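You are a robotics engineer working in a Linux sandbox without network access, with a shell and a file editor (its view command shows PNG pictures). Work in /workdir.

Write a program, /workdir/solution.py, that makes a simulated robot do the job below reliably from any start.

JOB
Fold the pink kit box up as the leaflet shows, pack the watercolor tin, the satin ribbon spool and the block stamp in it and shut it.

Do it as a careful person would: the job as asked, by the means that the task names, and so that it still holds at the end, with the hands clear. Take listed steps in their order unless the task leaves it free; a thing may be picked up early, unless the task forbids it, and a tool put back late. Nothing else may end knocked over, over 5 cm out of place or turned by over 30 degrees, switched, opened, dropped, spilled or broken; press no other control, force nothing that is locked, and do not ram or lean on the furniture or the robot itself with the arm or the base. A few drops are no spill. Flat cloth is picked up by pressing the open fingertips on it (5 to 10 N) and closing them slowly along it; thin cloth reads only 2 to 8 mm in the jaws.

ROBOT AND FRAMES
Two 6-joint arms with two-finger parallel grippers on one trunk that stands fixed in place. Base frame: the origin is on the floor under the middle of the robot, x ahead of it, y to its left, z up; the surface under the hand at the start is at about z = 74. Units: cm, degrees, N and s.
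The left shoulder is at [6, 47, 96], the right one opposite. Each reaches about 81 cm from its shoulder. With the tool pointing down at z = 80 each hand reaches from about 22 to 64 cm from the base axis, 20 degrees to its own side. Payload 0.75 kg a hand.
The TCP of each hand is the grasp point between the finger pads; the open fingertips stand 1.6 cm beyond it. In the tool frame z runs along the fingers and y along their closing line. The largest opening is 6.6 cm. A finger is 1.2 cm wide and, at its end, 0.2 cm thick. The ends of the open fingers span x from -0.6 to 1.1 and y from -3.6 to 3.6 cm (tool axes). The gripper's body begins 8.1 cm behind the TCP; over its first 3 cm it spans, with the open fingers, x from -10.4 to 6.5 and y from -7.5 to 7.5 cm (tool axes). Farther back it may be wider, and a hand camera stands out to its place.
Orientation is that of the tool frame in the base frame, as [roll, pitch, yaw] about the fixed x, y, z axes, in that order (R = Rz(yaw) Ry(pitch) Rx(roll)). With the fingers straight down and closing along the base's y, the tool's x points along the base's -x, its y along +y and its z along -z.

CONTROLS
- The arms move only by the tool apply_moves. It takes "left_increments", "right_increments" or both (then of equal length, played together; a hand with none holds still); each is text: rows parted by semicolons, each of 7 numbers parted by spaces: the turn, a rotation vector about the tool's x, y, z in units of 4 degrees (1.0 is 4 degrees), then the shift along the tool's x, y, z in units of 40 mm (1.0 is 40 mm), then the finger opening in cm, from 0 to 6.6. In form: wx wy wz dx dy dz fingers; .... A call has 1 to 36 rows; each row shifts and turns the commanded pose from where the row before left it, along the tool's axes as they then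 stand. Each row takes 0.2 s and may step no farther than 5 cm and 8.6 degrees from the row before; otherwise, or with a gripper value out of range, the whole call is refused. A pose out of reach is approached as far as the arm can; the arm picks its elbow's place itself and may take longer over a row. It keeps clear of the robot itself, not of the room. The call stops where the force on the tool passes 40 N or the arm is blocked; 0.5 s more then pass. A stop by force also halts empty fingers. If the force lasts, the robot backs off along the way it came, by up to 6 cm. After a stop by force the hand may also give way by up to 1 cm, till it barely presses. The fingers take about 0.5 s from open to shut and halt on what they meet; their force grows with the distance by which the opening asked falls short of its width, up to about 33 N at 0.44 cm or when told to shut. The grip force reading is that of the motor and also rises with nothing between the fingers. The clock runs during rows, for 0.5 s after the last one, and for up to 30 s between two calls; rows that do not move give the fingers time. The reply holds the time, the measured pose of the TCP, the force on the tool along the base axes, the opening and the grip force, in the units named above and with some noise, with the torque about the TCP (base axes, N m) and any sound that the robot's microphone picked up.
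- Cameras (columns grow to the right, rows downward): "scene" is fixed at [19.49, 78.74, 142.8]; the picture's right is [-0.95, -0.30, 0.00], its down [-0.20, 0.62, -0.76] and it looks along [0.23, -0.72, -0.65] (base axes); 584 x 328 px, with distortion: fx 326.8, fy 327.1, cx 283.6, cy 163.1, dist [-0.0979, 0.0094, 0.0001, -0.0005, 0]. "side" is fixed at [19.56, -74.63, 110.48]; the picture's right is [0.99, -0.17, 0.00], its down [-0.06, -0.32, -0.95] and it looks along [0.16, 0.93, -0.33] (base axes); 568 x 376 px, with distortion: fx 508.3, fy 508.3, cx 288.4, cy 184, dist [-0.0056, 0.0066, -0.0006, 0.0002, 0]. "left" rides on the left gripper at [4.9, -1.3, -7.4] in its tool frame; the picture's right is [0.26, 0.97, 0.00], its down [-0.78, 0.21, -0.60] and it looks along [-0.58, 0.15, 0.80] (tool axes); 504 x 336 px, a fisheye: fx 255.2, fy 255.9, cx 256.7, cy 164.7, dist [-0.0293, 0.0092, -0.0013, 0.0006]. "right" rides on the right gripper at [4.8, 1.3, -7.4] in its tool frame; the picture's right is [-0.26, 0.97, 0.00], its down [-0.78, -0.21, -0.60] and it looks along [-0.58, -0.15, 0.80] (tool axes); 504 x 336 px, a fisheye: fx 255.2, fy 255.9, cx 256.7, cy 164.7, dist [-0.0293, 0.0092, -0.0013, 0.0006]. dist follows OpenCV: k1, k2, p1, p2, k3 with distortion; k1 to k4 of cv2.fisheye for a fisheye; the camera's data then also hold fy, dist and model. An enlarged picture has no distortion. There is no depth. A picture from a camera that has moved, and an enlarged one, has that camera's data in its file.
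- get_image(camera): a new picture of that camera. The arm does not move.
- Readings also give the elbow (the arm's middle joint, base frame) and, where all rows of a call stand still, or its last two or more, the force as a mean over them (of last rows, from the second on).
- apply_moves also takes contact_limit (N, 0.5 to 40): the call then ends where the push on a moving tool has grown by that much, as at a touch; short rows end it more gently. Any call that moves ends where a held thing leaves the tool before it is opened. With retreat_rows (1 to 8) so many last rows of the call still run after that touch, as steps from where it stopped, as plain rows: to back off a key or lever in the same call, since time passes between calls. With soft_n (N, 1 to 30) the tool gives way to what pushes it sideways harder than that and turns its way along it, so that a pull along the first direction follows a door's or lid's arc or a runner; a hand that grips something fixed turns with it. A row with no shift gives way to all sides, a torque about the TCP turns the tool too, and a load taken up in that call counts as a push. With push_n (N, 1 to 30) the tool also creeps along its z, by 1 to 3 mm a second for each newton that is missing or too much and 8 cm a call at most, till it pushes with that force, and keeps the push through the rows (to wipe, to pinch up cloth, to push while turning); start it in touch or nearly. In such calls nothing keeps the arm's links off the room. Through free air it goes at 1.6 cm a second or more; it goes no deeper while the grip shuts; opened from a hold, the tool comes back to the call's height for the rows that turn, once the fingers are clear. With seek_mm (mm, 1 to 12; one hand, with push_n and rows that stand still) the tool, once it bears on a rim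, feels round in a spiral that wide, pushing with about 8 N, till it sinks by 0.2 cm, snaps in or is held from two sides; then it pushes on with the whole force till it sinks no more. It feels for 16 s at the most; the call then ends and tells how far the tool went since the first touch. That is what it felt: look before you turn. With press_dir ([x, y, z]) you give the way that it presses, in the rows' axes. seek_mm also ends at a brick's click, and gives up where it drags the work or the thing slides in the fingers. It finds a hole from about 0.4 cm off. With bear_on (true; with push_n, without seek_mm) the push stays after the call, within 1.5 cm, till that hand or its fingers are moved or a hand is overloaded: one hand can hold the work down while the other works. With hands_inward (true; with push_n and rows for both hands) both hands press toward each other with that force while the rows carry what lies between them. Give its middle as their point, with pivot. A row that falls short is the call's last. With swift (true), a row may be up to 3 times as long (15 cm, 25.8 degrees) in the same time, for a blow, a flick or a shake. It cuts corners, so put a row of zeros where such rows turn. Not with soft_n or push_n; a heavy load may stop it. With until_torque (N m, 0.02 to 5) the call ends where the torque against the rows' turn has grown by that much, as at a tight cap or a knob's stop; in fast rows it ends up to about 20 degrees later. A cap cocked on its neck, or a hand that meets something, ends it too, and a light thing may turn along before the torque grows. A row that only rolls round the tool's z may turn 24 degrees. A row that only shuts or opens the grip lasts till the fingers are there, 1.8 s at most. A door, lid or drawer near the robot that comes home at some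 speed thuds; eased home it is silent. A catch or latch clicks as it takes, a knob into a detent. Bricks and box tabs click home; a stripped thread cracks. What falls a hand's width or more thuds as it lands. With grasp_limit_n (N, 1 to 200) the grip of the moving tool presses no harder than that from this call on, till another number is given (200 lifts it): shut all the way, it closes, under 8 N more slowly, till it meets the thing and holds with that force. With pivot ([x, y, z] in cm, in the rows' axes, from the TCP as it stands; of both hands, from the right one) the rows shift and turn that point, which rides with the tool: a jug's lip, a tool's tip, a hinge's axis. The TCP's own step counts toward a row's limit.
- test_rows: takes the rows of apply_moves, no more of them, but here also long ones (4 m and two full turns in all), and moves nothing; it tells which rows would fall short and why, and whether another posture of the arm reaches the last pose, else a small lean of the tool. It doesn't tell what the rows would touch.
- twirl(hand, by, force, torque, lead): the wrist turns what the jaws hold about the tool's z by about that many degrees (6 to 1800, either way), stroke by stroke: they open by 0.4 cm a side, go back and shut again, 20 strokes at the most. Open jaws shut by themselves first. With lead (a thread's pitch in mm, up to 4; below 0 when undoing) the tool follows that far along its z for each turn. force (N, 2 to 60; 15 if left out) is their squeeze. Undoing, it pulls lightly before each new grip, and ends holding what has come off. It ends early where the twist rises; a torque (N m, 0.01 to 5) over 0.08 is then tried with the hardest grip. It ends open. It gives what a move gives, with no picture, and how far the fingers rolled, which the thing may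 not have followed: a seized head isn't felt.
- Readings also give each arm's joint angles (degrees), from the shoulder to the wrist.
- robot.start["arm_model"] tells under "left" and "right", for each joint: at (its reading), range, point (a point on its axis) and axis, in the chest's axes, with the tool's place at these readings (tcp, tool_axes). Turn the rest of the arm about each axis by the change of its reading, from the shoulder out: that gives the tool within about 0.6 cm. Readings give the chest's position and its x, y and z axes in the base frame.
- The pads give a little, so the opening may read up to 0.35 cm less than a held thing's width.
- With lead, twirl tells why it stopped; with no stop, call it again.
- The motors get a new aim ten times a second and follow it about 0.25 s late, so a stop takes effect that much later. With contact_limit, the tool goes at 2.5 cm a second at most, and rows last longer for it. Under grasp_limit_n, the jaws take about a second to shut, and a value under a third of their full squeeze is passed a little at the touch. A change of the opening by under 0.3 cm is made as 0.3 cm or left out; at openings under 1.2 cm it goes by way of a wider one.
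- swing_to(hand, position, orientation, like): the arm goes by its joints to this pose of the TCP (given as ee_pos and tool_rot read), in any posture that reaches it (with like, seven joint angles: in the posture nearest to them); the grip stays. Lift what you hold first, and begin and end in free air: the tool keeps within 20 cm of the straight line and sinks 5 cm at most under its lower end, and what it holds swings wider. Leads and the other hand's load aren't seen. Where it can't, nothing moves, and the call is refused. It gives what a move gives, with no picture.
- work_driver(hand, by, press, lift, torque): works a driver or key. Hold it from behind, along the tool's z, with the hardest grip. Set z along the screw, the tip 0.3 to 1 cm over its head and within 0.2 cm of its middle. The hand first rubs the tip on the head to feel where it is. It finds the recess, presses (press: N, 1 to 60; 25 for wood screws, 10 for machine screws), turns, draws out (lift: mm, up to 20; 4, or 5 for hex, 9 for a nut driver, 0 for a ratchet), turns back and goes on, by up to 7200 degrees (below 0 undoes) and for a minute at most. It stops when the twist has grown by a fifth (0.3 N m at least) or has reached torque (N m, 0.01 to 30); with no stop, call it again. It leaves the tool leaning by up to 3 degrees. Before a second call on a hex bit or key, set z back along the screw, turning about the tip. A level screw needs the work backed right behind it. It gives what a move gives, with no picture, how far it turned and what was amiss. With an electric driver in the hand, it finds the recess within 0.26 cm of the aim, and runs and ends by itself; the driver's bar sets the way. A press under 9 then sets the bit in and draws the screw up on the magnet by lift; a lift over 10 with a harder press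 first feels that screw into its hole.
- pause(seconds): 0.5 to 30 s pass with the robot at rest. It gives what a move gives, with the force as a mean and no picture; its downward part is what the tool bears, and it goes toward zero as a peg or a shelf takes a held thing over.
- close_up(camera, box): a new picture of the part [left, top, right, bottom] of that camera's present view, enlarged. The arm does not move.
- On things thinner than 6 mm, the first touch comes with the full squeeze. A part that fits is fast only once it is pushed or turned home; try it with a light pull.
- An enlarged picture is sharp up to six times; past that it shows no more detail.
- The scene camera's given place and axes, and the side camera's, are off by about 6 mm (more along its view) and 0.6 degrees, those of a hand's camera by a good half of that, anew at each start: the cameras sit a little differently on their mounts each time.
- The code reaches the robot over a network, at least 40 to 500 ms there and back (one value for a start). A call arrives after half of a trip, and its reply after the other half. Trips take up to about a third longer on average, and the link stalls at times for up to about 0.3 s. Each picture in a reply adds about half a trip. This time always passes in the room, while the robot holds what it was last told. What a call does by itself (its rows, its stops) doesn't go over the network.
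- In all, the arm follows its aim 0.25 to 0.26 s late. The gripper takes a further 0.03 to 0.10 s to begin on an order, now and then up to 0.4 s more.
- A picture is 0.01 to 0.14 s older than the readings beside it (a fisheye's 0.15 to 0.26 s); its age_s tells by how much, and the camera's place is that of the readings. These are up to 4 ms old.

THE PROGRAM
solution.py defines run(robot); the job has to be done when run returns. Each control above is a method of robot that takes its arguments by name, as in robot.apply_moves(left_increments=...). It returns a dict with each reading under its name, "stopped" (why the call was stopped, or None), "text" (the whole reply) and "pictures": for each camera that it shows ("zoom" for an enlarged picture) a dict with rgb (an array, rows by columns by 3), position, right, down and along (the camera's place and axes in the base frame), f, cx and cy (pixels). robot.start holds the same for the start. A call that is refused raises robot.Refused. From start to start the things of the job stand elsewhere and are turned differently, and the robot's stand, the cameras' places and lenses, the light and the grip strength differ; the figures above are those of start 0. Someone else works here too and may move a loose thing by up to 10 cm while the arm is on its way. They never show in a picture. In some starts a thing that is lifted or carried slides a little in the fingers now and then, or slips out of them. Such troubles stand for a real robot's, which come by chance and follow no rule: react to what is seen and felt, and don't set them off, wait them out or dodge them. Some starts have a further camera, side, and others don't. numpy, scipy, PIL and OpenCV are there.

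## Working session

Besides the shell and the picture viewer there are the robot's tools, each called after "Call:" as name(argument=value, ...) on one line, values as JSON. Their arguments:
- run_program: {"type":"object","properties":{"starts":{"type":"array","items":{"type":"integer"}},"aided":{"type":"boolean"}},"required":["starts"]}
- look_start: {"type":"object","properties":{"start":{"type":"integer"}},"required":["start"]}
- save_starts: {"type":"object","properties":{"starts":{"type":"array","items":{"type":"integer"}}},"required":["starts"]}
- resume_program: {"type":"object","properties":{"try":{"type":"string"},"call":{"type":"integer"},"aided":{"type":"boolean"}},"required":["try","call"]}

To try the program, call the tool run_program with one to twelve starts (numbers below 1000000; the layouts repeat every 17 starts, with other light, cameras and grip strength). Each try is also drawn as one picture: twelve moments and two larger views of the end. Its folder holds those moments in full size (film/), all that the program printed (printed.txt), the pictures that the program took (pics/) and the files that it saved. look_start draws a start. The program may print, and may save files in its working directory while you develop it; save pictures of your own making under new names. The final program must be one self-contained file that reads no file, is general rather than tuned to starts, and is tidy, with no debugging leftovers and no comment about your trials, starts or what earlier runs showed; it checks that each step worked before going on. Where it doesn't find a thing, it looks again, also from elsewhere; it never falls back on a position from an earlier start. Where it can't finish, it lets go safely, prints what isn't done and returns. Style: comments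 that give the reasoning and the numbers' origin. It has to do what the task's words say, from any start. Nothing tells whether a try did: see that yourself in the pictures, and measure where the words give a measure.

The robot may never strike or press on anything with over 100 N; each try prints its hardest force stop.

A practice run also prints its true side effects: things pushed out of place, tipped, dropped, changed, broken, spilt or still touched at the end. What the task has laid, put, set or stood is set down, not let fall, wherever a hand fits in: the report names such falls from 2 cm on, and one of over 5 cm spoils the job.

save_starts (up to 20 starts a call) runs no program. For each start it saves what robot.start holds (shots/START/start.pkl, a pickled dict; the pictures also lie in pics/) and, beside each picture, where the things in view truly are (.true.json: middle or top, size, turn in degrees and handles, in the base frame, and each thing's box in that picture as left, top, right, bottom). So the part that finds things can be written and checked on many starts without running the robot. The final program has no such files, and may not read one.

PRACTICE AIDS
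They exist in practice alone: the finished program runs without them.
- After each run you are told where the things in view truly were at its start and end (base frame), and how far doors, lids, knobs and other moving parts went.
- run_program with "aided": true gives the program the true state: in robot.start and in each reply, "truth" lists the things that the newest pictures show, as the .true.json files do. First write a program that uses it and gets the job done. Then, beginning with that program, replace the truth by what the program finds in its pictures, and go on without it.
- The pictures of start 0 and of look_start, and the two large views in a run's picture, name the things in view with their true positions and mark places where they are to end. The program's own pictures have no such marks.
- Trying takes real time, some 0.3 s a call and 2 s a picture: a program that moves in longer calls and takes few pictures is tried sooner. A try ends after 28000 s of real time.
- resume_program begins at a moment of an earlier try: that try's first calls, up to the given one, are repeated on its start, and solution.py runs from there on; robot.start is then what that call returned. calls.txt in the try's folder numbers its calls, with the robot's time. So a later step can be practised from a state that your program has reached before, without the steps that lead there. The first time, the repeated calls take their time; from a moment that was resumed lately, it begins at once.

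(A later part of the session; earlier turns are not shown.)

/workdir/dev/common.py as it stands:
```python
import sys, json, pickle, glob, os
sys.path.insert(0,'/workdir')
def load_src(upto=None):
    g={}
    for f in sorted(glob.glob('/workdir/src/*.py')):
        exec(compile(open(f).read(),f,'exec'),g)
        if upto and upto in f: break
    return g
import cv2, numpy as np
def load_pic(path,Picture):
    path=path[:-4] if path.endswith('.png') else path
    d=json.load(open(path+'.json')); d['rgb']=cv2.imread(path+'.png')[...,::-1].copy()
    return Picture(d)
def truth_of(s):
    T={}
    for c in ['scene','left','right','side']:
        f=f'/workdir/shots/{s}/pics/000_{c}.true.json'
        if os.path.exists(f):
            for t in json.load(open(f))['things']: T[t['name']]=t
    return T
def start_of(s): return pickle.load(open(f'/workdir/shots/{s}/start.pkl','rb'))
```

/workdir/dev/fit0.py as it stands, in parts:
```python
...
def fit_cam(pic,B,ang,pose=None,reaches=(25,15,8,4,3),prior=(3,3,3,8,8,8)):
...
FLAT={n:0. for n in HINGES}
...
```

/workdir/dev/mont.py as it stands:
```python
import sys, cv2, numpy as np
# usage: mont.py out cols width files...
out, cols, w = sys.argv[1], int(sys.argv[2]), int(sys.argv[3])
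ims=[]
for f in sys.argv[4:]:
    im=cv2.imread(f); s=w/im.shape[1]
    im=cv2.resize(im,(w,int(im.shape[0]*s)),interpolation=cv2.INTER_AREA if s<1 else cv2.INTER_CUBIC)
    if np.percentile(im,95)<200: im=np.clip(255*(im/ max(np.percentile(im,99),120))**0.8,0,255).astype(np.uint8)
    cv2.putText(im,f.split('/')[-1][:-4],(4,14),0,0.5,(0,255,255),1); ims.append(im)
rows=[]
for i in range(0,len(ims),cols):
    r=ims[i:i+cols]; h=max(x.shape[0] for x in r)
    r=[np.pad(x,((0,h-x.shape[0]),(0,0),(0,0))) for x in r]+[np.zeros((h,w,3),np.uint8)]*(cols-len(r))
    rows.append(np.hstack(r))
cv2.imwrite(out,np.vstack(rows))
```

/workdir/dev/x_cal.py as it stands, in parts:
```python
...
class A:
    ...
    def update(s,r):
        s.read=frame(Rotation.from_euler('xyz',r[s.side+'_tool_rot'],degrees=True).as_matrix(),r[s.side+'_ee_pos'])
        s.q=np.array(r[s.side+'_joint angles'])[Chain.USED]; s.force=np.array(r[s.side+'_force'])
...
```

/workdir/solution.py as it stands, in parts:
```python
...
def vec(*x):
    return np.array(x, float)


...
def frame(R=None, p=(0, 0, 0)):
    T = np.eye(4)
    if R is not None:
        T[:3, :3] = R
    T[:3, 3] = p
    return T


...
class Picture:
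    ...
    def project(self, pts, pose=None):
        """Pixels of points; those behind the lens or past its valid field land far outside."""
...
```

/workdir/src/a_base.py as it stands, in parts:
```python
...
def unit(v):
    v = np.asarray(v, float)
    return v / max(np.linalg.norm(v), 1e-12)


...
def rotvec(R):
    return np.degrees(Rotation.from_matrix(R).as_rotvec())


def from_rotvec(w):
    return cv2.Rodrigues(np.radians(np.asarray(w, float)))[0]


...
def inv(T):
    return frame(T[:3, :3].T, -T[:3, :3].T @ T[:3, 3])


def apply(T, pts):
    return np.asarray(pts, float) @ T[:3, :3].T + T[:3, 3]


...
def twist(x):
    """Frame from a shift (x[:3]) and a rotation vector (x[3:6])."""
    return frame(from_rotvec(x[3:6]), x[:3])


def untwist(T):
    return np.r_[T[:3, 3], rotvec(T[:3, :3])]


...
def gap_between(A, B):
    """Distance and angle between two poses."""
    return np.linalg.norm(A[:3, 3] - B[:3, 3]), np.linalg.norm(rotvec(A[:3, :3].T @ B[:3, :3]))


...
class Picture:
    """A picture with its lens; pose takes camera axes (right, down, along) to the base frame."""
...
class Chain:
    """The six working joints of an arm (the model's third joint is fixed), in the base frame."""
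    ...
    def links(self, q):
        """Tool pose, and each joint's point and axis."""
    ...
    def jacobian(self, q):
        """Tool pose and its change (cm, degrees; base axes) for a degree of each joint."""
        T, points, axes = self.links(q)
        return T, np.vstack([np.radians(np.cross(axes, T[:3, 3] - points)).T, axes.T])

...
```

```bash
cd /workdir/dev; cat > an_cal.py <<'EOF'
from fit0 import *
np.set_printoptions(linewidth=200,suppress=True,precision=2)
out={}
for run in ('006_start8','006_start9'):
    st,B,log=pickle.load(open(f'/workdir/runs/{run}/log.pkl','rb'))
    for side in ('left','right'):
        ch=Chain(st,side); L=[l for l in log if l['side']==side]; C=np.eye(4); D=[]
        for l in L:
            pic=Picture(l['pic'])
            best=None
            for p0 in (pic.pose, l['read']@C@inv(l['read'])@pic.pose):
                res=fit_cam(pic,B,FLAT,pose=p0,reaches=(25,25,15,15,8,4,3))
                if best is None or res[1]*res[3]>best[1]*best[3]: best=res
            pose,n,med,inl=best
            Tt=pose@inv(pic.pose)@l['read']; e=inv(l['read'])@Tt
            l.update(true=Tt,n=n,med=med,inl=inl,mount=inv(l['read'])@pic.pose)
            if n>60 and inl>0.8: C=e
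            fk=ch.fk(l['q'])
            if run.endswith('8') and len(D)<14: print(side[0],n,'%.2f'%inl,'tool',untwist(e),'world',Tt[:3,3]-l['read'][:3,3],'| q-qc',l['q']-l['qs'][-1],np.sign(l['qs'][-1]-l['qs'][-2]).astype(int),'fk',np.round(gap_between(fk,l['read']),2))
            D.append(1)
        out[run,side]=(ch.__dict__,[{k:v for k,v in l.items() if k!='pic'} for l in L])
pickle.dump(out,open('cal.pkl','wb'))
EOF
python3 an_cal.py
```

```text
l 127 0.91 tool [-0.7  -0.01  0.24 -3.74 -1.34  0.56] world [ 0.56  0.39 -0.27] | q-qc [-0.32  0.25  0.08  0.5  -0.03 -0.75] [-1  1  1  1 -1 -1] fk [0.03 0.11]
l 185 0.95 tool [-0.14  0.43  0.38 -2.07  2.65  0.9 ] world [ 0.42  0.14 -0.39] | q-qc [-0.06 -0.57  0.61  0.61  0.12 -0.49] [ 1  1 -1  1 -1 -1] fk [0.04 0.11]
l 148 0.99 tool [-0.26  0.6   0.46 -3.59  0.97  0.33] world [ 0.45  0.44 -0.48] | q-qc [-0.14 -0.88  1.16  0.21 -0.32 -0.45] [ 1  1 -1  1  1  1] fk [0.02 0.05]
l 187 0.90 tool [ 0.01  0.77  0.3  -1.77  3.    0.44] world [ 0.77  0.25 -0.16] | q-qc [-0.19  0.93 -0.47  0.53  0.07  0.25] [ 1 -1  1 -1 -1 -1] fk [0.05 0.16]
l 114 0.80 tool [ 0.15  0.22 -0.07 -0.92  3.16 -1.23] world [0.21 0.05 0.17] | q-qc [-0.3  -1.07  1.44  0.89 -0.55  0.06] [ 1  1 -1 -1  1 -1] fk [0.03 0.08]
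l 123 0.99 tool [ 0.21 -0.01  0.54  1.56  2.65  0.31] world [ 0.09  0.15 -0.55] | q-qc [ 0.    1.23 -0.26 -0.13  0.03  0.1 ] [-1 -1  1  1 -1 -1] fk [0.02 0.07]
l 111 0.98 tool [ 0.11  0.51  0.57 -0.83  3.43  0.15] world [ 0.47  0.14 -0.59] | q-qc [-0.09 -0.57  0.68  0.35 -0.16 -0.1 ] [ 1  1 -1 -1  1  1] fk [0.07 0.15]
l 143 0.94 tool [0.22 0.01 0.54 0.83 2.7  0.76] world [ 0.1   0.13 -0.56] | q-qc [-0.17  1.08 -0.23  0.58  0.07 -0.08] [-1 -1  1  1 -1 -1] fk [0.06 0.13]
l 141 0.86 tool [ 0.15  0.6   0.01 -2.19  2.77 -0.08] world [0.56 0.16 0.22] | q-qc [ 0.01 -0.66 -0.3   0.62 -0.43 -0.19] [ 1  1  1 -1  1  1] fk [0.03 0.12]
l 159 0.94 tool [ 0.02  0.28  0.65 -1.86  2.82  1.31] world [-0.02 -0.04 -0.7 ] | q-qc [ 0.25  0.94 -0.31 -0.07  0.19 -0.2 ] [-1 -1  1  1 -1 -1] fk [0.03 0.07]
l 150 0.76 tool [-0.88  0.29  0.06 -3.73 -1.54  0.04] world [ 0.73  0.57 -0.05] | q-qc [-0.28 -0.59  0.77  0.57 -0.63 -0.51] [ 1  1 -1 -1  1  1] fk [0.05 0.06]
l 150 0.88 tool [-0.58 -0.11  0.52  0.07 -3.63  0.68] world [-0.03  0.57 -0.53] | q-qc [-0.08  0.93  0.65  0.83  0.16 -0.73] [-1 -1 -1 -1 -1  1] fk [0.04 0.04]
l 110 0.83 tool [-0.34  0.29  0.43 -3.43 -0.91  0.86] world [-0.22  0.19 -0.55] | q-qc [ 0.12  0.69 -0.02  0.78 -0.42 -0.47] [-1  1  1  1  1 -1] fk [0.07 0.05]
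l 145 0.90 tool [-0.62  0.17  0.49 -2.77 -2.77  0.28] world [ 0.18  0.54 -0.57] | q-qc [-0.3  -0.77  1.07  1.   -0.54 -0.41] [ 1  1 -1 -1  1  1] fk [0.03 0.08]
r 99 1.00 tool [ 0.46 -0.24 -0.4  -2.25 -0.56  2.22] world [-0.38  0.41  0.33] | q-qc [ 0.05  0.31 -0.74 -0.09  0.77 -0.28] [ 1  1 -1 -1  1  1] fk [0.05 0.03]
r 87 0.99 tool [-0.17 -0.87  0.12 -0.69  0.18  0.77] world [-0.83  0.32  0.05] | q-qc [-0.08  1.89 -1.49 -2.59  1.09  1.97] [ 1 -1  1  1 -1 -1] fk [0.06 0.1 ]
r 145 0.99 tool [ 0.19 -0.6   0.34  1.21 -0.73  0.73] world [-0.55 -0.01 -0.46] | q-qc [ 0.03  1.17 -0.16 -0.34 -0.48  0.16] [-1 -1  1  1  1 -1] fk [0.07 0.13]
r 209 0.92 tool [-0.41 -0.48  0.02  1.96  0.07  1.96] world [ 0.6   0.2  -0.05] | q-qc [-0.12  0.02 -0.23 -0.2   0.37  0.48] [ 1  1 -1 -1  1 -1] fk [0.04 0.05]
r 274 0.98 tool [-0.88 -0.91 -0.43  2.1   0.37  1.34] world [0.41 1.1  0.63] | q-qc [ 0.08  1.7  -1.07  0.31  0.96  0.08] [-1 -1  1 -1 -1 -1] fk [0.08 0.11]
r 204 0.93 tool [-0.61 -0.55 -0.49  2.24 -0.35  2.13] world [0.45 0.58 0.6 ] | q-qc [ 0.34 -0.05 -0.07 -0.8   0.45  0.05] [ 1  1 -1  1  1  1] fk [0.05 0.1 ]
r 190 0.89 tool [-0.71 -0.6  -0.32  1.65 -0.09  1.39] world [0.26 0.7  0.65] | q-qc [ 0.04  1.99 -1.13 -0.71  1.1   0.14] [-1 -1  1  1 -1 -1] fk [0.07 0.07]
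r 192 0.99 tool [-0.35 -0.1  -0.04  1.36 -1.44  1.4 ] world [0.36 0.06 0.04] | q-qc [ 0.1   1.65 -0.68 -0.76  0.56  0.4 ] [-1 -1  1  1 -1  1] fk [0.06 0.16]
r 178 0.97 tool [-0.07 -0.42  0.32  1.88 -0.18  1.39] world [ 0.16 -0.07 -0.5 ] | q-qc [-0.09 -0.75  1.07 -0.99 -0.65  0.24] [-1  1 -1  1  1 -1] fk [0.07 0.11]
r 118 1.00 tool [ 0.33 -0.12 -0.34 -2.26 -1.45  2.03] world [-0.36  0.18  0.28] | q-qc [ 0.04 -0.22  0.57 -0.44 -0.34 -0.15] [ 1  1 -1 -1  1  1] fk [0.02 0.07]
r 129 0.99 tool [-0.71 -0.26 -0.86  2.31 -1.9   3.12] world [0.43 0.77 0.74] | q-qc [-0.19  2.22 -1.76  0.02  0.97 -0.31] [ 1 -1  1 -1 -1 -1] fk [0.06 0.05]
r 213 0.95 tool [-0.6  -0.51 -0.15  2.26  0.66  2.19] world [0.63 0.48 0.1 ] | q-qc [-0.08  0.53  0.38 -0.7   0.1   0.34] [-1  1 -1  1  1 -1] fk [0.04 0.05]
r 141 0.96 tool [-0.56 -0.18 -0.17  1.67 -1.66  2.01] world [0.57 0.12 0.17] | q-qc [-0.06  1.95 -0.46 -0.18  0.42 -0.26] [ 1 -1 -1 -1  1  1] fk [0.05 0.09]
r 154 0.96 tool [-0.53 -0.15 -0.26  2.09 -1.55  2.2 ] world [0.49 0.24 0.26] | q-qc [ 0.13 -0.02  0.02 -0.17  0.24  0.22] [ 1  1 -1 -1  1 -1] fk [0.09 0.07]
```

```bash
cd /workdir/dev; cat > an_cal2.py <<'EOF'
from common import *
globals().update(load_src('b_model'))
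np.set_printoptions(linewidth=200,suppress=True,precision=2)
D=pickle.load(open('cal.pkl','rb'))
def grav(ch,q):
    T,pts,ax=ch.links(q)
    masses=[(0.79,(pts[1]*0.3+pts[2]*0.7),1),(0.32,(pts[2]+pts[3])/2,2),(0.41,(pts[3]+pts[4])/2,3),(0.115,(pts[4]+pts[5])/2,4),(0.6,apply(T,(-1.5,0,-11)),5)]
    return np.array([sum(np.dot(ax[j],np.cross(p-pts[j],-9.81*m*Z))/100 for m,p,k in masses if k>=j) for j in range(6)])
for key,(chd,L) in D.items():
    ch=Chain.__new__(Chain); ch.__dict__=chd
    L=[l for l in L if l['n']>80 and l['inl']>0.75]
    G=np.array([grav(ch,l['q']) for l in L]); Js=[ch.jacobian(l['q'])[1] for l in L]
    E=np.array([np.r_[l['true'][:3,3]-l['read'][:3,3],rotvec(l['true'][:3,:3]@l['read'][:3,:3].T)] for l in L])
    print(key,len(L),'raw rms',np.sqrt((E**2).mean(0)))
    def design(kind):
        A=[]
        for l,g,J in zip(L,G,Js):
            R=l['read'][:3,:3]; cols=[np.kron(np.eye(2),R)]
            if 'w' in kind: cols.append(np.eye(6))
            if 'o' in kind: cols.append(J[:,:5])
            if 'g' in kind: cols.append((J*g)[:,1:])
            if 'b' in kind: cols.append((J*np.tanh(g/0.03))[:,3:])
            if 's' in kind: cols.append(J*np.sign(l['qs'][-1]-l['qs'][-2]))
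            if 'q' in kind: cols.append(J*(l['q']-np.mean([m['q'] for m in L],0))/60)
            if 'h' in kind: cols+= [J*np.sin(np.radians(l['q'])),J*np.cos(np.radians(l['q']))]
            A.append(np.hstack(cols))
        return np.array(A)
    W=np.array([1,1,1,.25,.25,.25])
    for kind in ('','w','o','ow','og','ogw','ogb','ogs','ogq','ogh','oghw'):
        A=design(kind)*W[None,:,None]; y=E*W; res=[]
        for i in range(len(L)):
            m=np.arange(len(L))!=i; M=A[m].reshape(-1,A.shape[2])
            x=np.linalg.solve(M.T@M+0.003*np.eye(M.shape[1]),M.T@y[m].ravel()); res.append((y[i]-A[i]@x)/W)
        print('  %-5s'%kind,np.sqrt((np.array(res)**2).mean(0)), x if kind in('ow','og') else '')
EOF
python3 an_cal2.py
```

```text
('006_start8', 'left') 29 raw rms [0.45 0.36 0.5  3.26 0.95 1.27]
        [0.38 0.29 0.29 2.68 1.28 0.83] 
  w     [0.31 0.19 0.29 0.73 0.67 0.78] 
  o     [0.16 0.17 0.17 0.29 0.3  0.29] 
  ow    [0.13 0.09 0.11 0.24 0.3  0.25] [-0.23  0.04  0.05 -0.47 -0.18 -0.48  0.64 -0.38  0.    0.02 -0.73  0.06  0.38  0.69 -0.36 -2.16  2.45]
  og    [0.16 0.16 0.15 0.29 0.31 0.23] [-0.21  0.08 -0.06 -0.46 -0.2  -0.66  0.4   2.78 -2.55 -2.5   2.44 -0.15  0.18 -1.54 -0.27 -0.19]
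  ogw   [0.13 0.1  0.11 0.23 0.28 0.23] 
  ogb   [0.16 0.16 0.15 0.29 0.32 0.24] 
  ogs   [0.14 0.16 0.15 0.3  0.3  0.25] 
  ogq   [0.13 0.11 0.15 0.3  0.29 0.32] 
  ogh   [0.13 0.12 0.14 0.3  0.27 0.3 ] 
  oghw  [0.13 0.11 0.11 0.25 0.29 0.22] 
('006_start8', 'right') 29 raw rms [0.46 0.41 0.36 1.05 2.07 1.84]
        [0.26 0.45 0.24 0.86 1.51 0.58] 
  w     [0.15 0.13 0.18 0.29 0.21 0.39] 
  o     [0.07 0.08 0.06 0.15 0.18 0.1 ] 
  ow    [0.06 0.08 0.06 0.16 0.17 0.11] [-0.08 -0.42 -0.42 -0.06 -0.08  3.64  0.09  0.18 -0.2   0.04 -0.05  0.18  0.95  0.24 -0.52 -2.36 -0.44]
  og    [0.07 0.08 0.06 0.15 0.17 0.1 ] [-0.08 -0.41 -0.42 -0.04 -0.02  3.51  0.99  1.07 -1.02 -2.39 -0.54 -0.04 -0.02 -0.22  0.29  0.02]
  ogw   [0.06 0.08 0.06 0.17 0.17 0.11] 
  ogb   [0.07 0.07 0.06 0.17 0.17 0.11] 
  ogs   [0.08 0.08 0.06 0.15 0.17 0.1 ] 
  ogq   [0.06 0.06 0.05 0.16 0.19 0.12] 
  ogh   [0.06 0.05 0.06 0.16 0.19 0.13] 
  oghw  [0.06 0.06 0.06 0.18 0.19 0.12] 
('006_start9', 'left') 29 raw rms [0.3  0.34 0.62 1.2  1.21 1.55]
        [0.2  0.27 0.5  0.83 0.8  0.46] 
  w     [0.19 0.27 0.51 0.69 0.83 0.43] 
  o     [0.21 0.27 0.51 0.8  0.82 0.47] 
  ow    [0.22 0.27 0.54 0.73 0.85 0.45] [-0.33 -0.06  0.02  0.25 -0.25  3.34 -0.24 -0.36 -0.74  0.08  0.16  0.98 -0.52 -0.51  0.06  0.26  0.44]
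  og    [0.22 0.27 0.5  0.81 0.87 0.48] [-0.32 -0.09  0.1   0.45 -0.13  2.1  -0.02  2.39 -3.59  0.18 -0.41 -0.3   1.25 -0.59 -0.97 -0.45]
  ogw   [0.22 0.29 0.53 0.72 0.89 0.46] 
  ogb   [0.22 0.27 0.5  0.79 0.87 0.45] 
  ogs   [0.24 0.28 0.52 0.83 0.91 0.51] 
  ogq   [0.22 0.28 0.54 0.79 0.88 0.48] 
  ogh   [0.26 0.26 0.53 0.79 0.91 0.61] 
  oghw  [0.27 0.28 0.56 0.71 0.93 0.59] 
('006_start9', 'right') 30 raw rms [0.47 0.26 0.64 1.56 0.87 1.86]
        [0.23 0.13 0.08 0.99 0.58 0.38] 
  w     [0.12 0.06 0.09 0.25 0.14 0.34] 
  o     [0.07 0.12 0.07 0.23 0.23 0.14] 
  ow    [0.07 0.06 0.04 0.1  0.13 0.1 ] [-0.44 -0.12  0.44 -0.33 -0.15  3.22  0.72 -0.08 -0.23 -0.17 -0.09  0.24  0.61  0.02 -0.27 -0.7   1.19]
  og    [0.07 0.1  0.04 0.29 0.21 0.15] [-0.41 -0.13  0.27 -0.15 -0.05  2.51  0.02  1.73 -1.25 -0.96  1.25 -0.09 -0.02 -1.17  0.07  0.34]
  ogw   [0.07 0.06 0.03 0.1  0.14 0.1 ] 
  ogb   [0.07 0.1  0.04 0.29 0.2  0.15] 
  ogs   [0.07 0.1  0.04 0.29 0.2  0.15] 
  ogq   [0.07 0.08 0.04 0.28 0.19 0.14] 
  ogh   [0.07 0.08 0.04 0.28 0.18 0.15] 
  oghw  [0.06 0.05 0.04 0.12 0.13 0.1 ] 
```

```bash
cd /workdir/dev
cat > fing0.py <<'EOF'
from common import *
globals().update(load_src('b_model'))
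ims=[]
for s,side in ((0,'left'),(0,'right'),(4,'left'),(9,'right')):
    st=start_of(s); pic=Picture(st['pictures'][side])
    T=frame(Rotation.from_euler('xyz',st[side+'_tool_rot'],degrees=True).as_matrix(),st[side+'_ee_pos'])
    print(np.round(untwist(inv(T)@pic.pose),2))
    S=3
    im=cv2.resize((255*(pic.rgb[...,::-1]/255.)**0.5).astype(np.uint8),None,fx=S,fy=S,interpolation=cv2.INTER_CUBIC)
    for sg in (-1,1):
        for p in ((-.6,3.3,1.6),(.6,3.3,1.6),(-.6,3.5,1.6),(.6,3.5,1.6),(0,3.3,0)):
            px=pic.project(apply(T,vec(p[0],sg*p[1],p[2]))); cv2.circle(im,tuple(int(v) for v in (px+.5)*S),2,(0,255,0),-1)
    ims.append(im[60*S:260*S,100*S:400*S])
cv2.imwrite('/workdir/pics/m.png',np.vstack([np.hstack(ims[:2]),np.hstack(ims[2:])]))
EOF
python3 fing0.py
```

```text
[  4.83  -1.28  -7.45 -31.22 -23.99  72.51]
[  4.87   1.36  -7.41 -25.73 -33.28 100.94]
[  4.86  -1.32  -7.46 -31.06 -23.97  72.39]
[  4.92   1.25  -7.38 -25.65 -33.27 100.88]
```

View /workdir/pics/m.png

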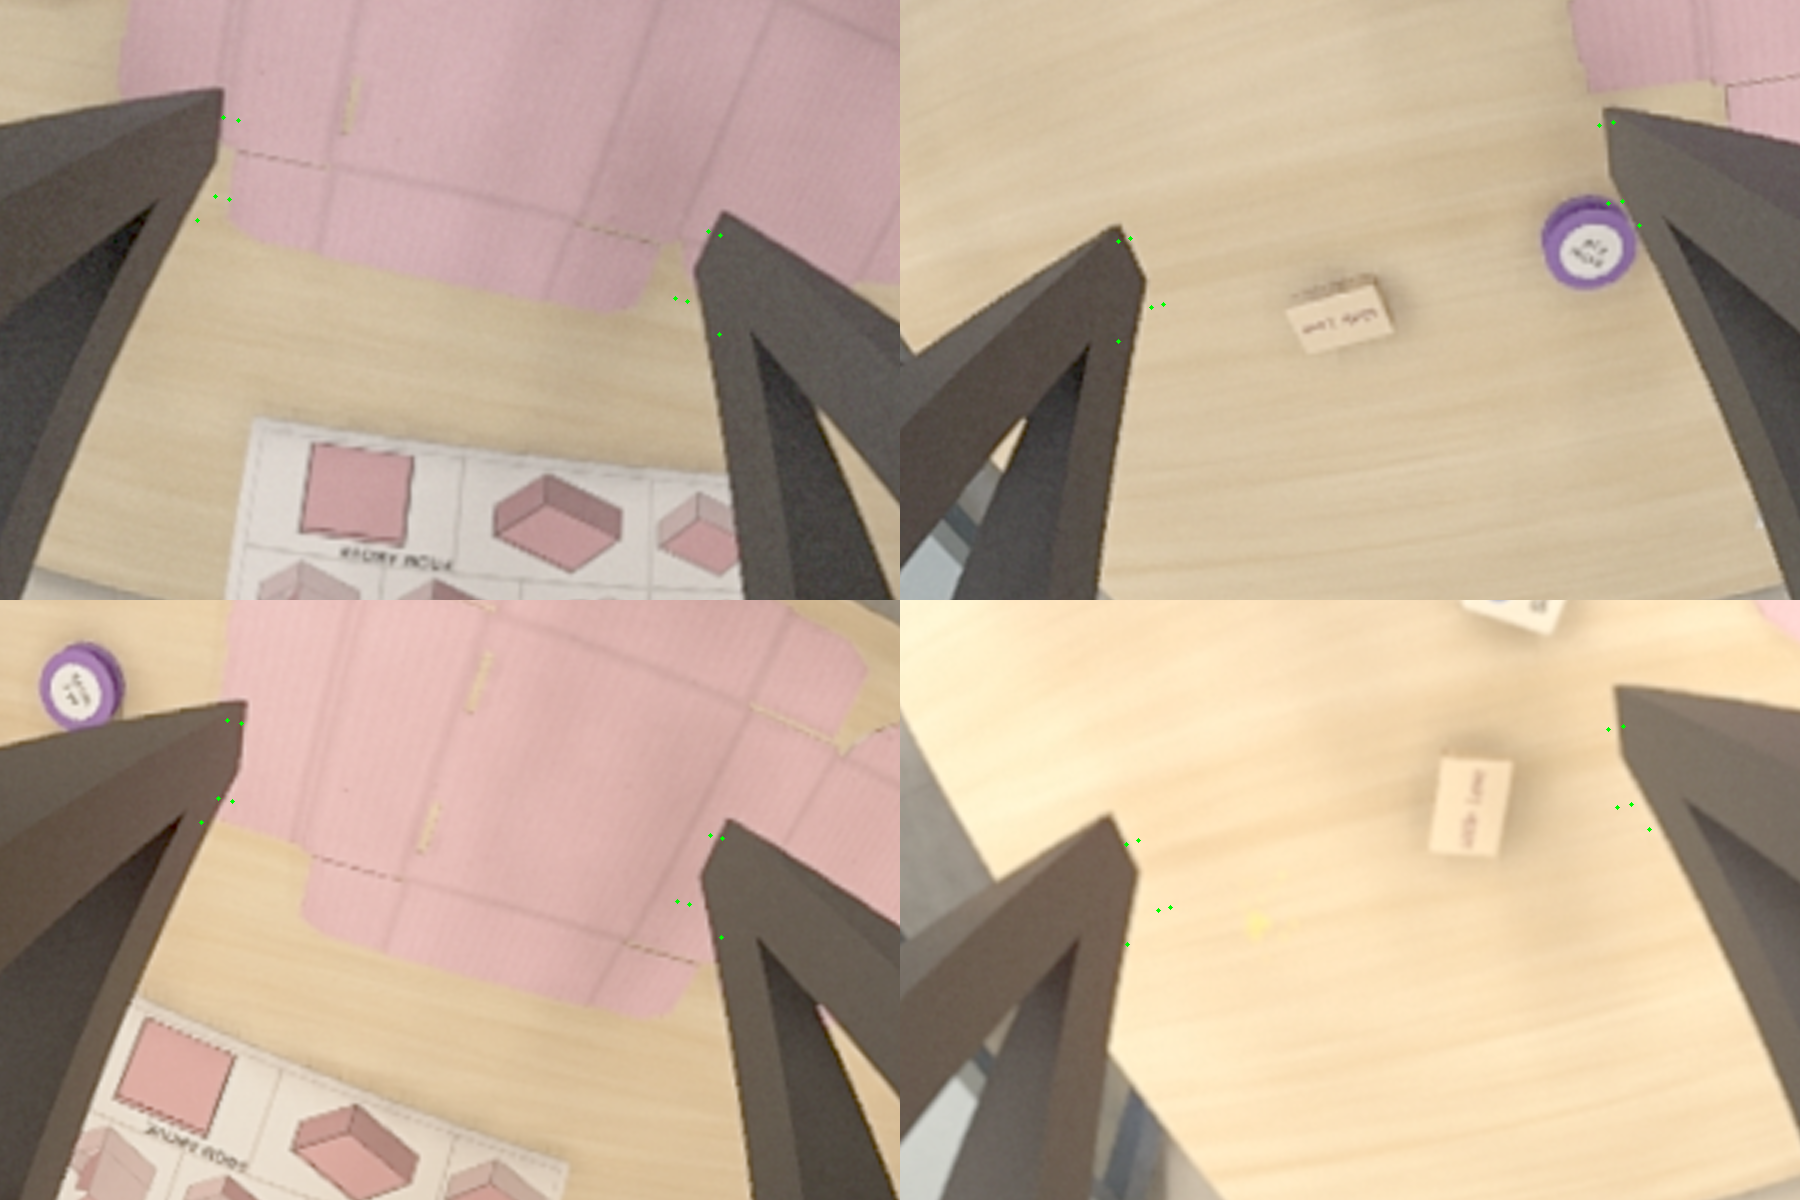

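```bash
cd /workdir/dev; cat > fing1.py <<'EOF'
from common import *
globals().update(load_src('b_model'))
np.set_printoptions(linewidth=200,suppress=True,precision=3)
def lines(m):
    xa,xb,za,zb,t,dx1,dy1,dx3,y0,dy3,asym=m
    out=[]
    for sg in (-1,1):
        a=vec(xb+sg*asym,sg*(y0+t),zb); b=vec(xa+sg*asym,sg*y0,za); a0=vec(xb+sg*asym,sg*y0,zb)
        out+=[(a+vec(dx1,sg*dy1,-1)*0.3,a+vec(dx1,sg*dy1,-1)*2.5,Z),(a0*0.8+b*0.2,a0*0.2+b*0.8,Z),(b+vec(dx3,sg*dy3,-1)*0.4,b+vec(dx3,sg*dy3,-1)*4,-sg*Y)]
    return out
N=[10,6,12]*2
def pts(m):
    P=[];D=[];O=[]
    for (a,b,o),n in zip(lines(m),N):
        P+=[a+(b-a)*s for s in np.linspace(0,1,n)]; D+=[unit(b-a)]*n; O+=[o]*n
    return np.array(P),np.array(D),np.array(O)
m0=vec(-.15,.85,1.6,1.6,.1,.6,.33,-.35,3.3,0,0)
data=[]
for s in range(17):
  for side in ('left','right'):
    st=start_of(s); pic=Picture(st['pictures'][side])
    T=frame(Rotation.from_euler('xyz',st[side+'_tool_rot'],degrees=True).as_matrix(),st[side+'_ee_pos'])
    data.append([pic,inv(T)@pic.pose,np.zeros(6),cv2.GaussianBlur(pic.rgb.astype(np.float32).mean(2),(0,0),0.7),side])
for side in ('left','right'):
    mm=np.mean([untwist(d[1]) for d in data if d[4]==side],0); print(side,mm)
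    for d in data:
        if d[4]==side: d[1]=twist(mm)
def search(d,m,reach):
    pic,M,x,L,_=d; P,D,O=pts(m); pose=frame(p=x[:3])@M@frame(from_rotvec(x[3:]))
    px=pic.project(P,pose); t=pic.project(P+.02*D,pose)-px; o=pic.project(P+.02*O,pose)-px
    n=np.stack([t[:,1],-t[:,0]],1); n/=np.linalg.norm(n,axis=1,keepdims=True); n*=np.sign((n*o).sum(1))[:,None]
    s=np.arange(-reach-1,reach+1.01,.5); q=px[:,None]+n[:,None]*s[:,None]
    pr=map_coordinates(L,[q[...,1],q[...,0]],order=1,mode='nearest'); g=pr[:,4:]-pr[:,:-4]; ss=s[2:-2]
    k=g[:,1:-1].argmax(1)+1; I=np.arange(len(k)); a,b,c=g[I,k-1],g[I,k],g[I,k+1]
    dd=ss[k]+0.5*np.clip(0.5*(a-c)/np.minimum(a-2*b+c,-1e-6),-1,1)
    return b>18,px+n*dd[:,None],n
def res(d,m,x,obs):
    ok,tg,n=obs; pose=frame(p=x[:3])@d[1]@frame(from_rotvec(x[3:]))
    return np.r_[(((d[0].project(pts(m)[0],pose)-tg)*n).sum(1)*ok)/0.4,x/vec(.3,.3,.3,.35,.35,.35)]
m=m0.copy()
for reach in (25,15,8,5,3,3):
    obs=[search(d,m,reach) for d in data]
    for d,o in zip(data,obs): d[2]=least_squares(lambda x:res(d,m,x,o),d[2],loss='cauchy',f_scale=max(reach/2,2)).x
    if reach>20: continue
    from scipy.sparse import lil_matrix
    nr=len(res(data[0],m,data[0][2],obs[0])); Sp=lil_matrix((nr*34+11,11+6*34)); Sp[:,:11]=1
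    for i in range(34): Sp[i*nr:(i+1)*nr,11+6*i:17+6*i]=1
    f=lambda v: np.r_[np.concatenate([res(d,v[:11],v[11+6*i:17+6*i],o) for i,(d,o) in enumerate(zip(data,obs))]),(v[:11]-m0)/vec(1,1,.03,.03,.2,1,1,1,.02,.1,.1)]
    r=least_squares(f,np.r_[m,np.concatenate([d[2] for d in data])],jac_sparsity=Sp,loss='cauchy',f_scale=max(reach/2,2),max_nfev=30); m=r.x[:11]
    for i,d in enumerate(data): d[2]=r.x[11+6*i:17+6*i]
    print(reach,m,np.median(np.abs(r.fun))*0.4)
Xs=np.array([d[2] for d in data]); print(Xs.mean(0),Xs.std(0)); print([int(o[0].sum()) for o in obs])
EOF
python3 fing1.py
```

```text
left [  4.856  -1.289  -7.455 -31.161 -23.97   72.432]
right [  4.875   1.297  -7.387 -25.687 -33.368 100.809]
15 [ 0.084  0.778  1.724  1.818  0.176  0.403  0.663 -0.379  3.28   0.005  0.006] 0.7212100914302328
8 [ 0.096  0.799  1.725  1.831  0.202  0.333  0.744 -0.391  3.273  0.014  0.01 ] 0.26950667195444855
5 [ 0.088  0.814  1.733  1.83   0.21   0.314  0.755 -0.387  3.271  0.016  0.009] 0.18861015561433048
3 [ 0.067  0.836  1.749  1.819  0.215  0.295  0.766 -0.378  3.273  0.016  0.01 ] 0.14097309424921037
3 [ 0.066  0.846  1.762  1.817  0.223  0.279  0.777 -0.376  3.273  0.017  0.01 ] 0.1220972363679827
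[-0.413 -0.292  0.231  3.59   2.063  0.208] [1.001 1.31  0.806 7.462 7.155 1.344]
[48, 44, 44, 46, 42, 42, 43, 43, 44, 41, 41, 41, 43, 43, 43, 43, 43, 46, 46, 46, 43, 41, 41, 40, 43, 43, 42, 43, 42, 44, 41, 41, 43, 42]
```

```bash
cd /workdir/dev; python3 - <<'EOF'
s=open('fing1.py').read()
s=s.replace("return np.r_[(((d[0].project(pts(m)[0],pose)-tg)*n).sum(1)*ok)/0.4,x/","e=(((d[0].project(pts(m)[0],pose)-tg)*n).sum(1)*ok)/0.5; c=max(reach/2,1.5); e=np.sign(e)*c*np.sqrt(np.log1p((e/c)**2))\n    return np.r_[e,x/")
s=s.replace(",loss='cauchy',f_scale=max(reach/2,2)","").replace("(25,15,8,5,3,3)","(25,25,15,8,5,3,3)").replace("1,1,.03,.03,.2,1,1,1,.02,.1,.1","1,1,.01,.01,.2,1,1,1,.01,.1,.1")
s+='''
ims=[]
for d in data[:4]:
    pic,M,x,L,_=d; pose=frame(p=x[:3])@M@frame(from_rotvec(x[3:])); S=2
    im=cv2.resize((255*(pic.rgb[...,::-1]/255.)**0.5).astype(np.uint8),None,fx=S,fy=S,interpolation=cv2.INTER_CUBIC)
    for px in pic.project(pts(m)[0],pose): cv2.circle(im,tuple(int(v) for v in (px+.5)*S),1,(0,255,0),-1)
    ims.append(im[60*S:280*S,80*S:420*S])
cv2.imwrite('/workdir/pics/m.png',np.vstack([np.hstack(ims[:2]),np.hstack(ims[2:])]))
'''
open('fing1.py','w').write(s)
EOF
python3 fing1.py
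```

```text
left [  4.856  -1.289  -7.455 -31.161 -23.97   72.432]
right [  4.875   1.297  -7.387 -25.687 -33.368 100.809]
15 [-0.041  0.722  1.49   1.704 -0.487  0.17   0.629 -0.309  3.308  0.082 -0.01 ] 0.19733127386901012
8 [-0.146  0.818  1.595  1.603  0.194  0.199  0.453 -0.352  3.305  0.095 -0.005] 0.08405450458855906
5 [-0.15   0.807  1.6    1.597  0.284  0.205  0.42  -0.358  3.307  0.098 -0.004] 0.07017834484801184
3 [-0.149  0.813  1.6    1.597  0.267  0.207  0.415 -0.357  3.307  0.098 -0.004] 0.06187259093514699
3 [-0.149  0.809  1.601  1.596  0.28   0.207  0.412 -0.358  3.307  0.098 -0.004] 0.059579813547838034
[0.    0.06  0.085 0.002 0.062 0.054] [0.272 0.245 0.365 0.171 0.152 0.219]
[56, 56, 56, 56, 56, 56, 56, 56, 56, 56, 56, 55, 56, 56, 56, 55, 56, 56, 56, 51, 56, 49, 56, 55, 56, 48, 56, 56, 56, 56, 56, 50, 56, 56]
```

View /workdir/pics/m.png

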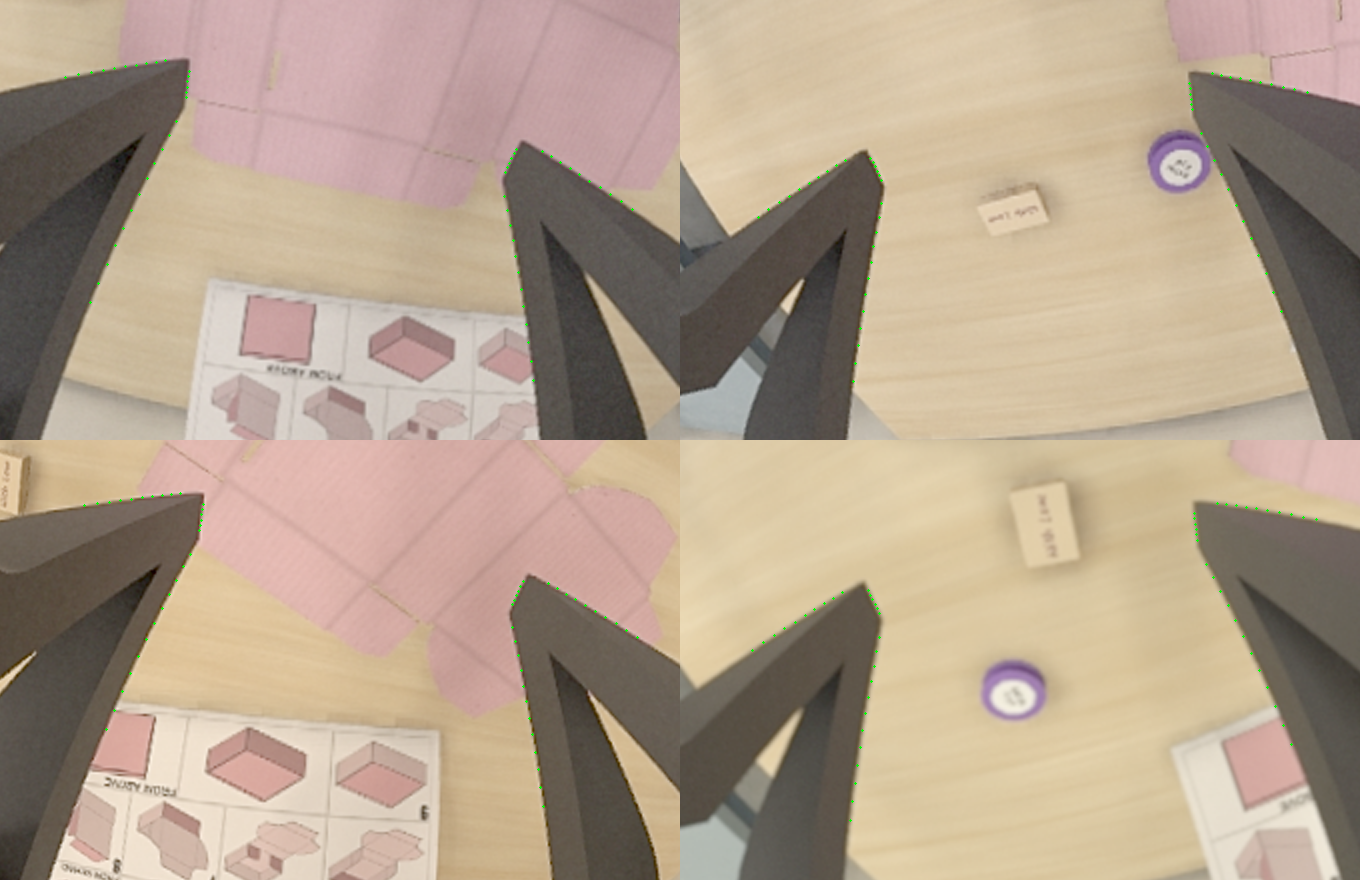

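```bash
cd /workdir/dev; cat > an_cal3.py <<'EOF'
from common import *
globals().update(load_src('b_model'))
np.set_printoptions(linewidth=200,suppress=True,precision=2)
D=pickle.load(open('cal.pkl','rb'))
exec(open('an_cal2.py').read().split("for key")[0].split("'rb'))")[1])
for key,(chd,L) in D.items():
    ch=Chain.__new__(Chain); ch.__dict__=chd
    G=np.array([grav(ch,l['q']) for l in L]); y=np.array([l['q']-l['qs'][-1] for l in L])
    S=np.array([np.clip((l['qs'][-1]-l['qs'][-3])/1.0,-1,1) if len(l['qs'])>2 else np.zeros(6) for l in L])
    def design(kind):
        A=[]
        for l,g,s in zip(L,G,S):
            T,J=ch.jacobian(l['q']); cols=[np.diag(-s)]
            r=T[:3,3]-ch.tool0[:3,3]; K=np.eye(6); K[:3,3:]=np.radians(np.cross(np.eye(3),r)).T
            if 'l' in kind: cols.append(np.diag(-s*np.abs(g))[:,1:3])
            if 'w' in kind: cols.append(np.linalg.solve(J,K))
            if 'g' in kind: cols.append(np.diag(g)[:,1:])
            if 'o' in kind: cols.append(np.eye(6))
            A.append(np.hstack(cols))
        return np.array(A)
    print(key,'g',G.mean(0),G.std(0))
    for kind in ('','w','g','o','wg','wo','lwg','lwgo'):
        A=design(kind); M=A.reshape(-1,A.shape[2]); x=np.linalg.solve(M.T@M+0.003*np.eye(M.shape[1]),M.T@y.ravel())
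        print('  %-4s'%kind,np.sqrt(((y-A@x)**2).mean(0)),x if kind in ('wg','lwg','o') else '')
    # motor torque against lag
    tau=np.array([ch.jacobian(l['q'])[1].T@np.r_[l['force']/100*180/np.pi,l['torque']] for l in L])
    print('  tau/lag',np.array([np.polyfit(y[:,j],tau[:,j],1) for j in range(6)]).T, [round(np.corrcoef(y[:,j],tau[:,j])[0,1],2) for j in range(6)])
EOF
python3 an_cal3.py
```

```text
('006_start8', 'left') g [ 0.    7.    3.01 -0.01 -0.05  0.  ] [0.   1.05 0.26 0.13 0.14 0.02]
       [0.14 0.26 0.41 0.65 0.31 0.41] 
  w    [0.12 0.22 0.27 0.27 0.24 0.25] 
  g    [0.14 0.2  0.25 0.64 0.26 0.41] 
  o    [0.13 0.2  0.26 0.29 0.22 0.3 ] [ 0.07  0.82  0.56  0.15  0.3   0.2  -0.07  0.16  0.32  0.59 -0.22 -0.28]
  wg   [0.11 0.22 0.26 0.2  0.2  0.19] [ 0.09  0.85  0.56  0.23  0.27  0.23 -0.06  0.13  0.68 -0.97 -0.36  0.07  0.12  0.08  0.5   0.92  2.75]
  wo   [0.12 0.21 0.25 0.21 0.22 0.2 ] 
  lwg  [0.11 0.2  0.26 0.19 0.2  0.19] [ 0.08  0.01  0.45  0.23  0.28  0.23  0.12  0.04 -0.05  0.12  0.7  -0.99 -0.39  0.07  0.13  0.09  0.55  0.95  2.75]
  lwgo [0.12 0.19 0.26 0.19 0.2  0.19] 
  tau/lag [[-0.29 -0.27  5.02 -0.06 -4.06  0.04]
 [-0.06  0.66 -1.63  0.02 -0.94  0.01]] [np.float64(-0.06), np.float64(-0.25), np.float64(0.87), np.float64(-0.08), np.float64(-0.62), np.float64(0.42)]
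('006_start8', 'right') g [ 0.    8.36  3.38 -0.03  0.08  0.01] [0.   0.61 0.15 0.14 0.09 0.03]
       [0.15 0.95 0.87 0.76 0.66 0.44] 
  w    [0.14 0.32 0.49 0.36 0.38 0.33] 
  g    [0.15 0.39 0.64 0.73 0.53 0.43] 
  o    [0.14 0.42 0.64 0.4  0.43 0.4 ] [ 0.01  0.79  0.3   0.43  0.21  0.24  0.05  0.85 -0.59 -0.65  0.5   0.2 ]
  wg   [0.14 0.31 0.47 0.32 0.35 0.3 ] [ 0.02  0.98  0.57  0.31  0.25  0.21 -0.03  0.01  0.92  0.62 -1.16  0.01  0.19  0.08  1.12  1.64 -0.69]
  wo   [0.14 0.31 0.46 0.33 0.37 0.31] 
  lwg  [0.14 0.31 0.47 0.32 0.35 0.3 ] [ 0.02  1.19  0.61  0.3   0.25  0.21 -0.03 -0.01 -0.03  0.    0.94  0.64 -1.18  0.01  0.19  0.08  1.14  1.63 -0.69]
  lwgo [0.14 0.31 0.46 0.3  0.34 0.3 ] 
  tau/lag [[-2.14 -0.53  2.53  0.06 -1.82 -0.03]
 [ 0.11  1.35  1.33  0.08  0.65  0.  ]] [np.float64(-0.3), np.float64(-0.39), np.float64(0.51), np.float64(0.2), np.float64(-0.3), np.float64(-0.32)]
('006_start9', 'left') g [ 0.    7.58  3.13 -0.03 -0.    0.  ] [0.   0.79 0.22 0.13 0.12 0.02]
       [0.15 0.23 0.52 0.46 0.3  0.33] 
  w    [0.14 0.25 0.35 0.35 0.27 0.28] 
  g    [0.15 0.23 0.33 0.39 0.3  0.33] 
  o    [0.14 0.23 0.33 0.33 0.27 0.31] [ 0.05  0.9   0.35  0.15  0.31  0.22 -0.05  0.    0.41  0.32 -0.14 -0.12]
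  wg   [0.13 0.22 0.33 0.26 0.26 0.22] [ 0.06  0.96  0.34  0.33  0.25  0.28 -0.05  0.1   1.18 -1.08 -0.82  0.16  0.16  0.11  0.28  0.84  0.95]
  wo   [0.13 0.23 0.32 0.21 0.26 0.2 ] 
  lwg  [0.13 0.22 0.32 0.26 0.26 0.22] [ 0.06  0.65  0.74  0.33  0.25  0.28  0.04 -0.13 -0.05  0.1   1.19 -1.08 -0.82  0.16  0.17  0.12  0.3   0.84  0.93]
  lwgo [0.13 0.23 0.31 0.2  0.25 0.2 ] 
  tau/lag [[ 0.39 -0.05  4.42  0.2  -1.62  0.08]
 [-0.13  0.77 -1.63  0.01 -0.18  0.01]] [np.float64(0.08), np.float64(-0.06), np.float64(0.65), np.float64(0.44), np.float64(-0.27), np.float64(0.56)]
('006_start9', 'right') g [ 0.    7.88  3.23 -0.08  0.01  0.01] [0.   0.77 0.15 0.12 0.09 0.02]
       [0.12 1.24 1.36 0.55 0.79 0.35] 
  w    [0.11 0.18 0.35 0.2  0.24 0.21] 
  g    [0.12 0.51 1.07 0.44 0.79 0.27] 
  o    [0.11 0.56 1.08 0.25 0.53 0.27] [ 0.07  0.75  0.2   0.4   0.22  0.31 -0.05  1.11 -0.84 -0.49  0.59  0.22]
  wg   [0.11 0.16 0.35 0.16 0.23 0.19] [ 0.06  1.    0.5   0.25  0.35  0.27 -0.02  0.    0.56  0.21 -0.53 -0.17  0.18 -0.01  1.17 -0.   -2.85]
  wo   [0.12 0.16 0.33 0.16 0.22 0.13] 
  lwg  [0.11 0.15 0.35 0.16 0.23 0.19] [ 0.06  0.44  0.14  0.25  0.35  0.27  0.07  0.11 -0.01  0.    0.55  0.2  -0.53 -0.17  0.18 -0.01  1.16 -0.   -2.83]
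  lwgo [0.12 0.14 0.33 0.14 0.22 0.13] 
  tau/lag [[-0.05 -0.53  0.99  0.07 -0.83 -0.03]
 [-0.13  1.21  0.55  0.06  0.32 -0.  ]] [np.float64(-0.01), np.float64(-0.52), np.float64(0.29), np.float64(0.16), np.float64(-0.16), np.float64(-0.29)]
```

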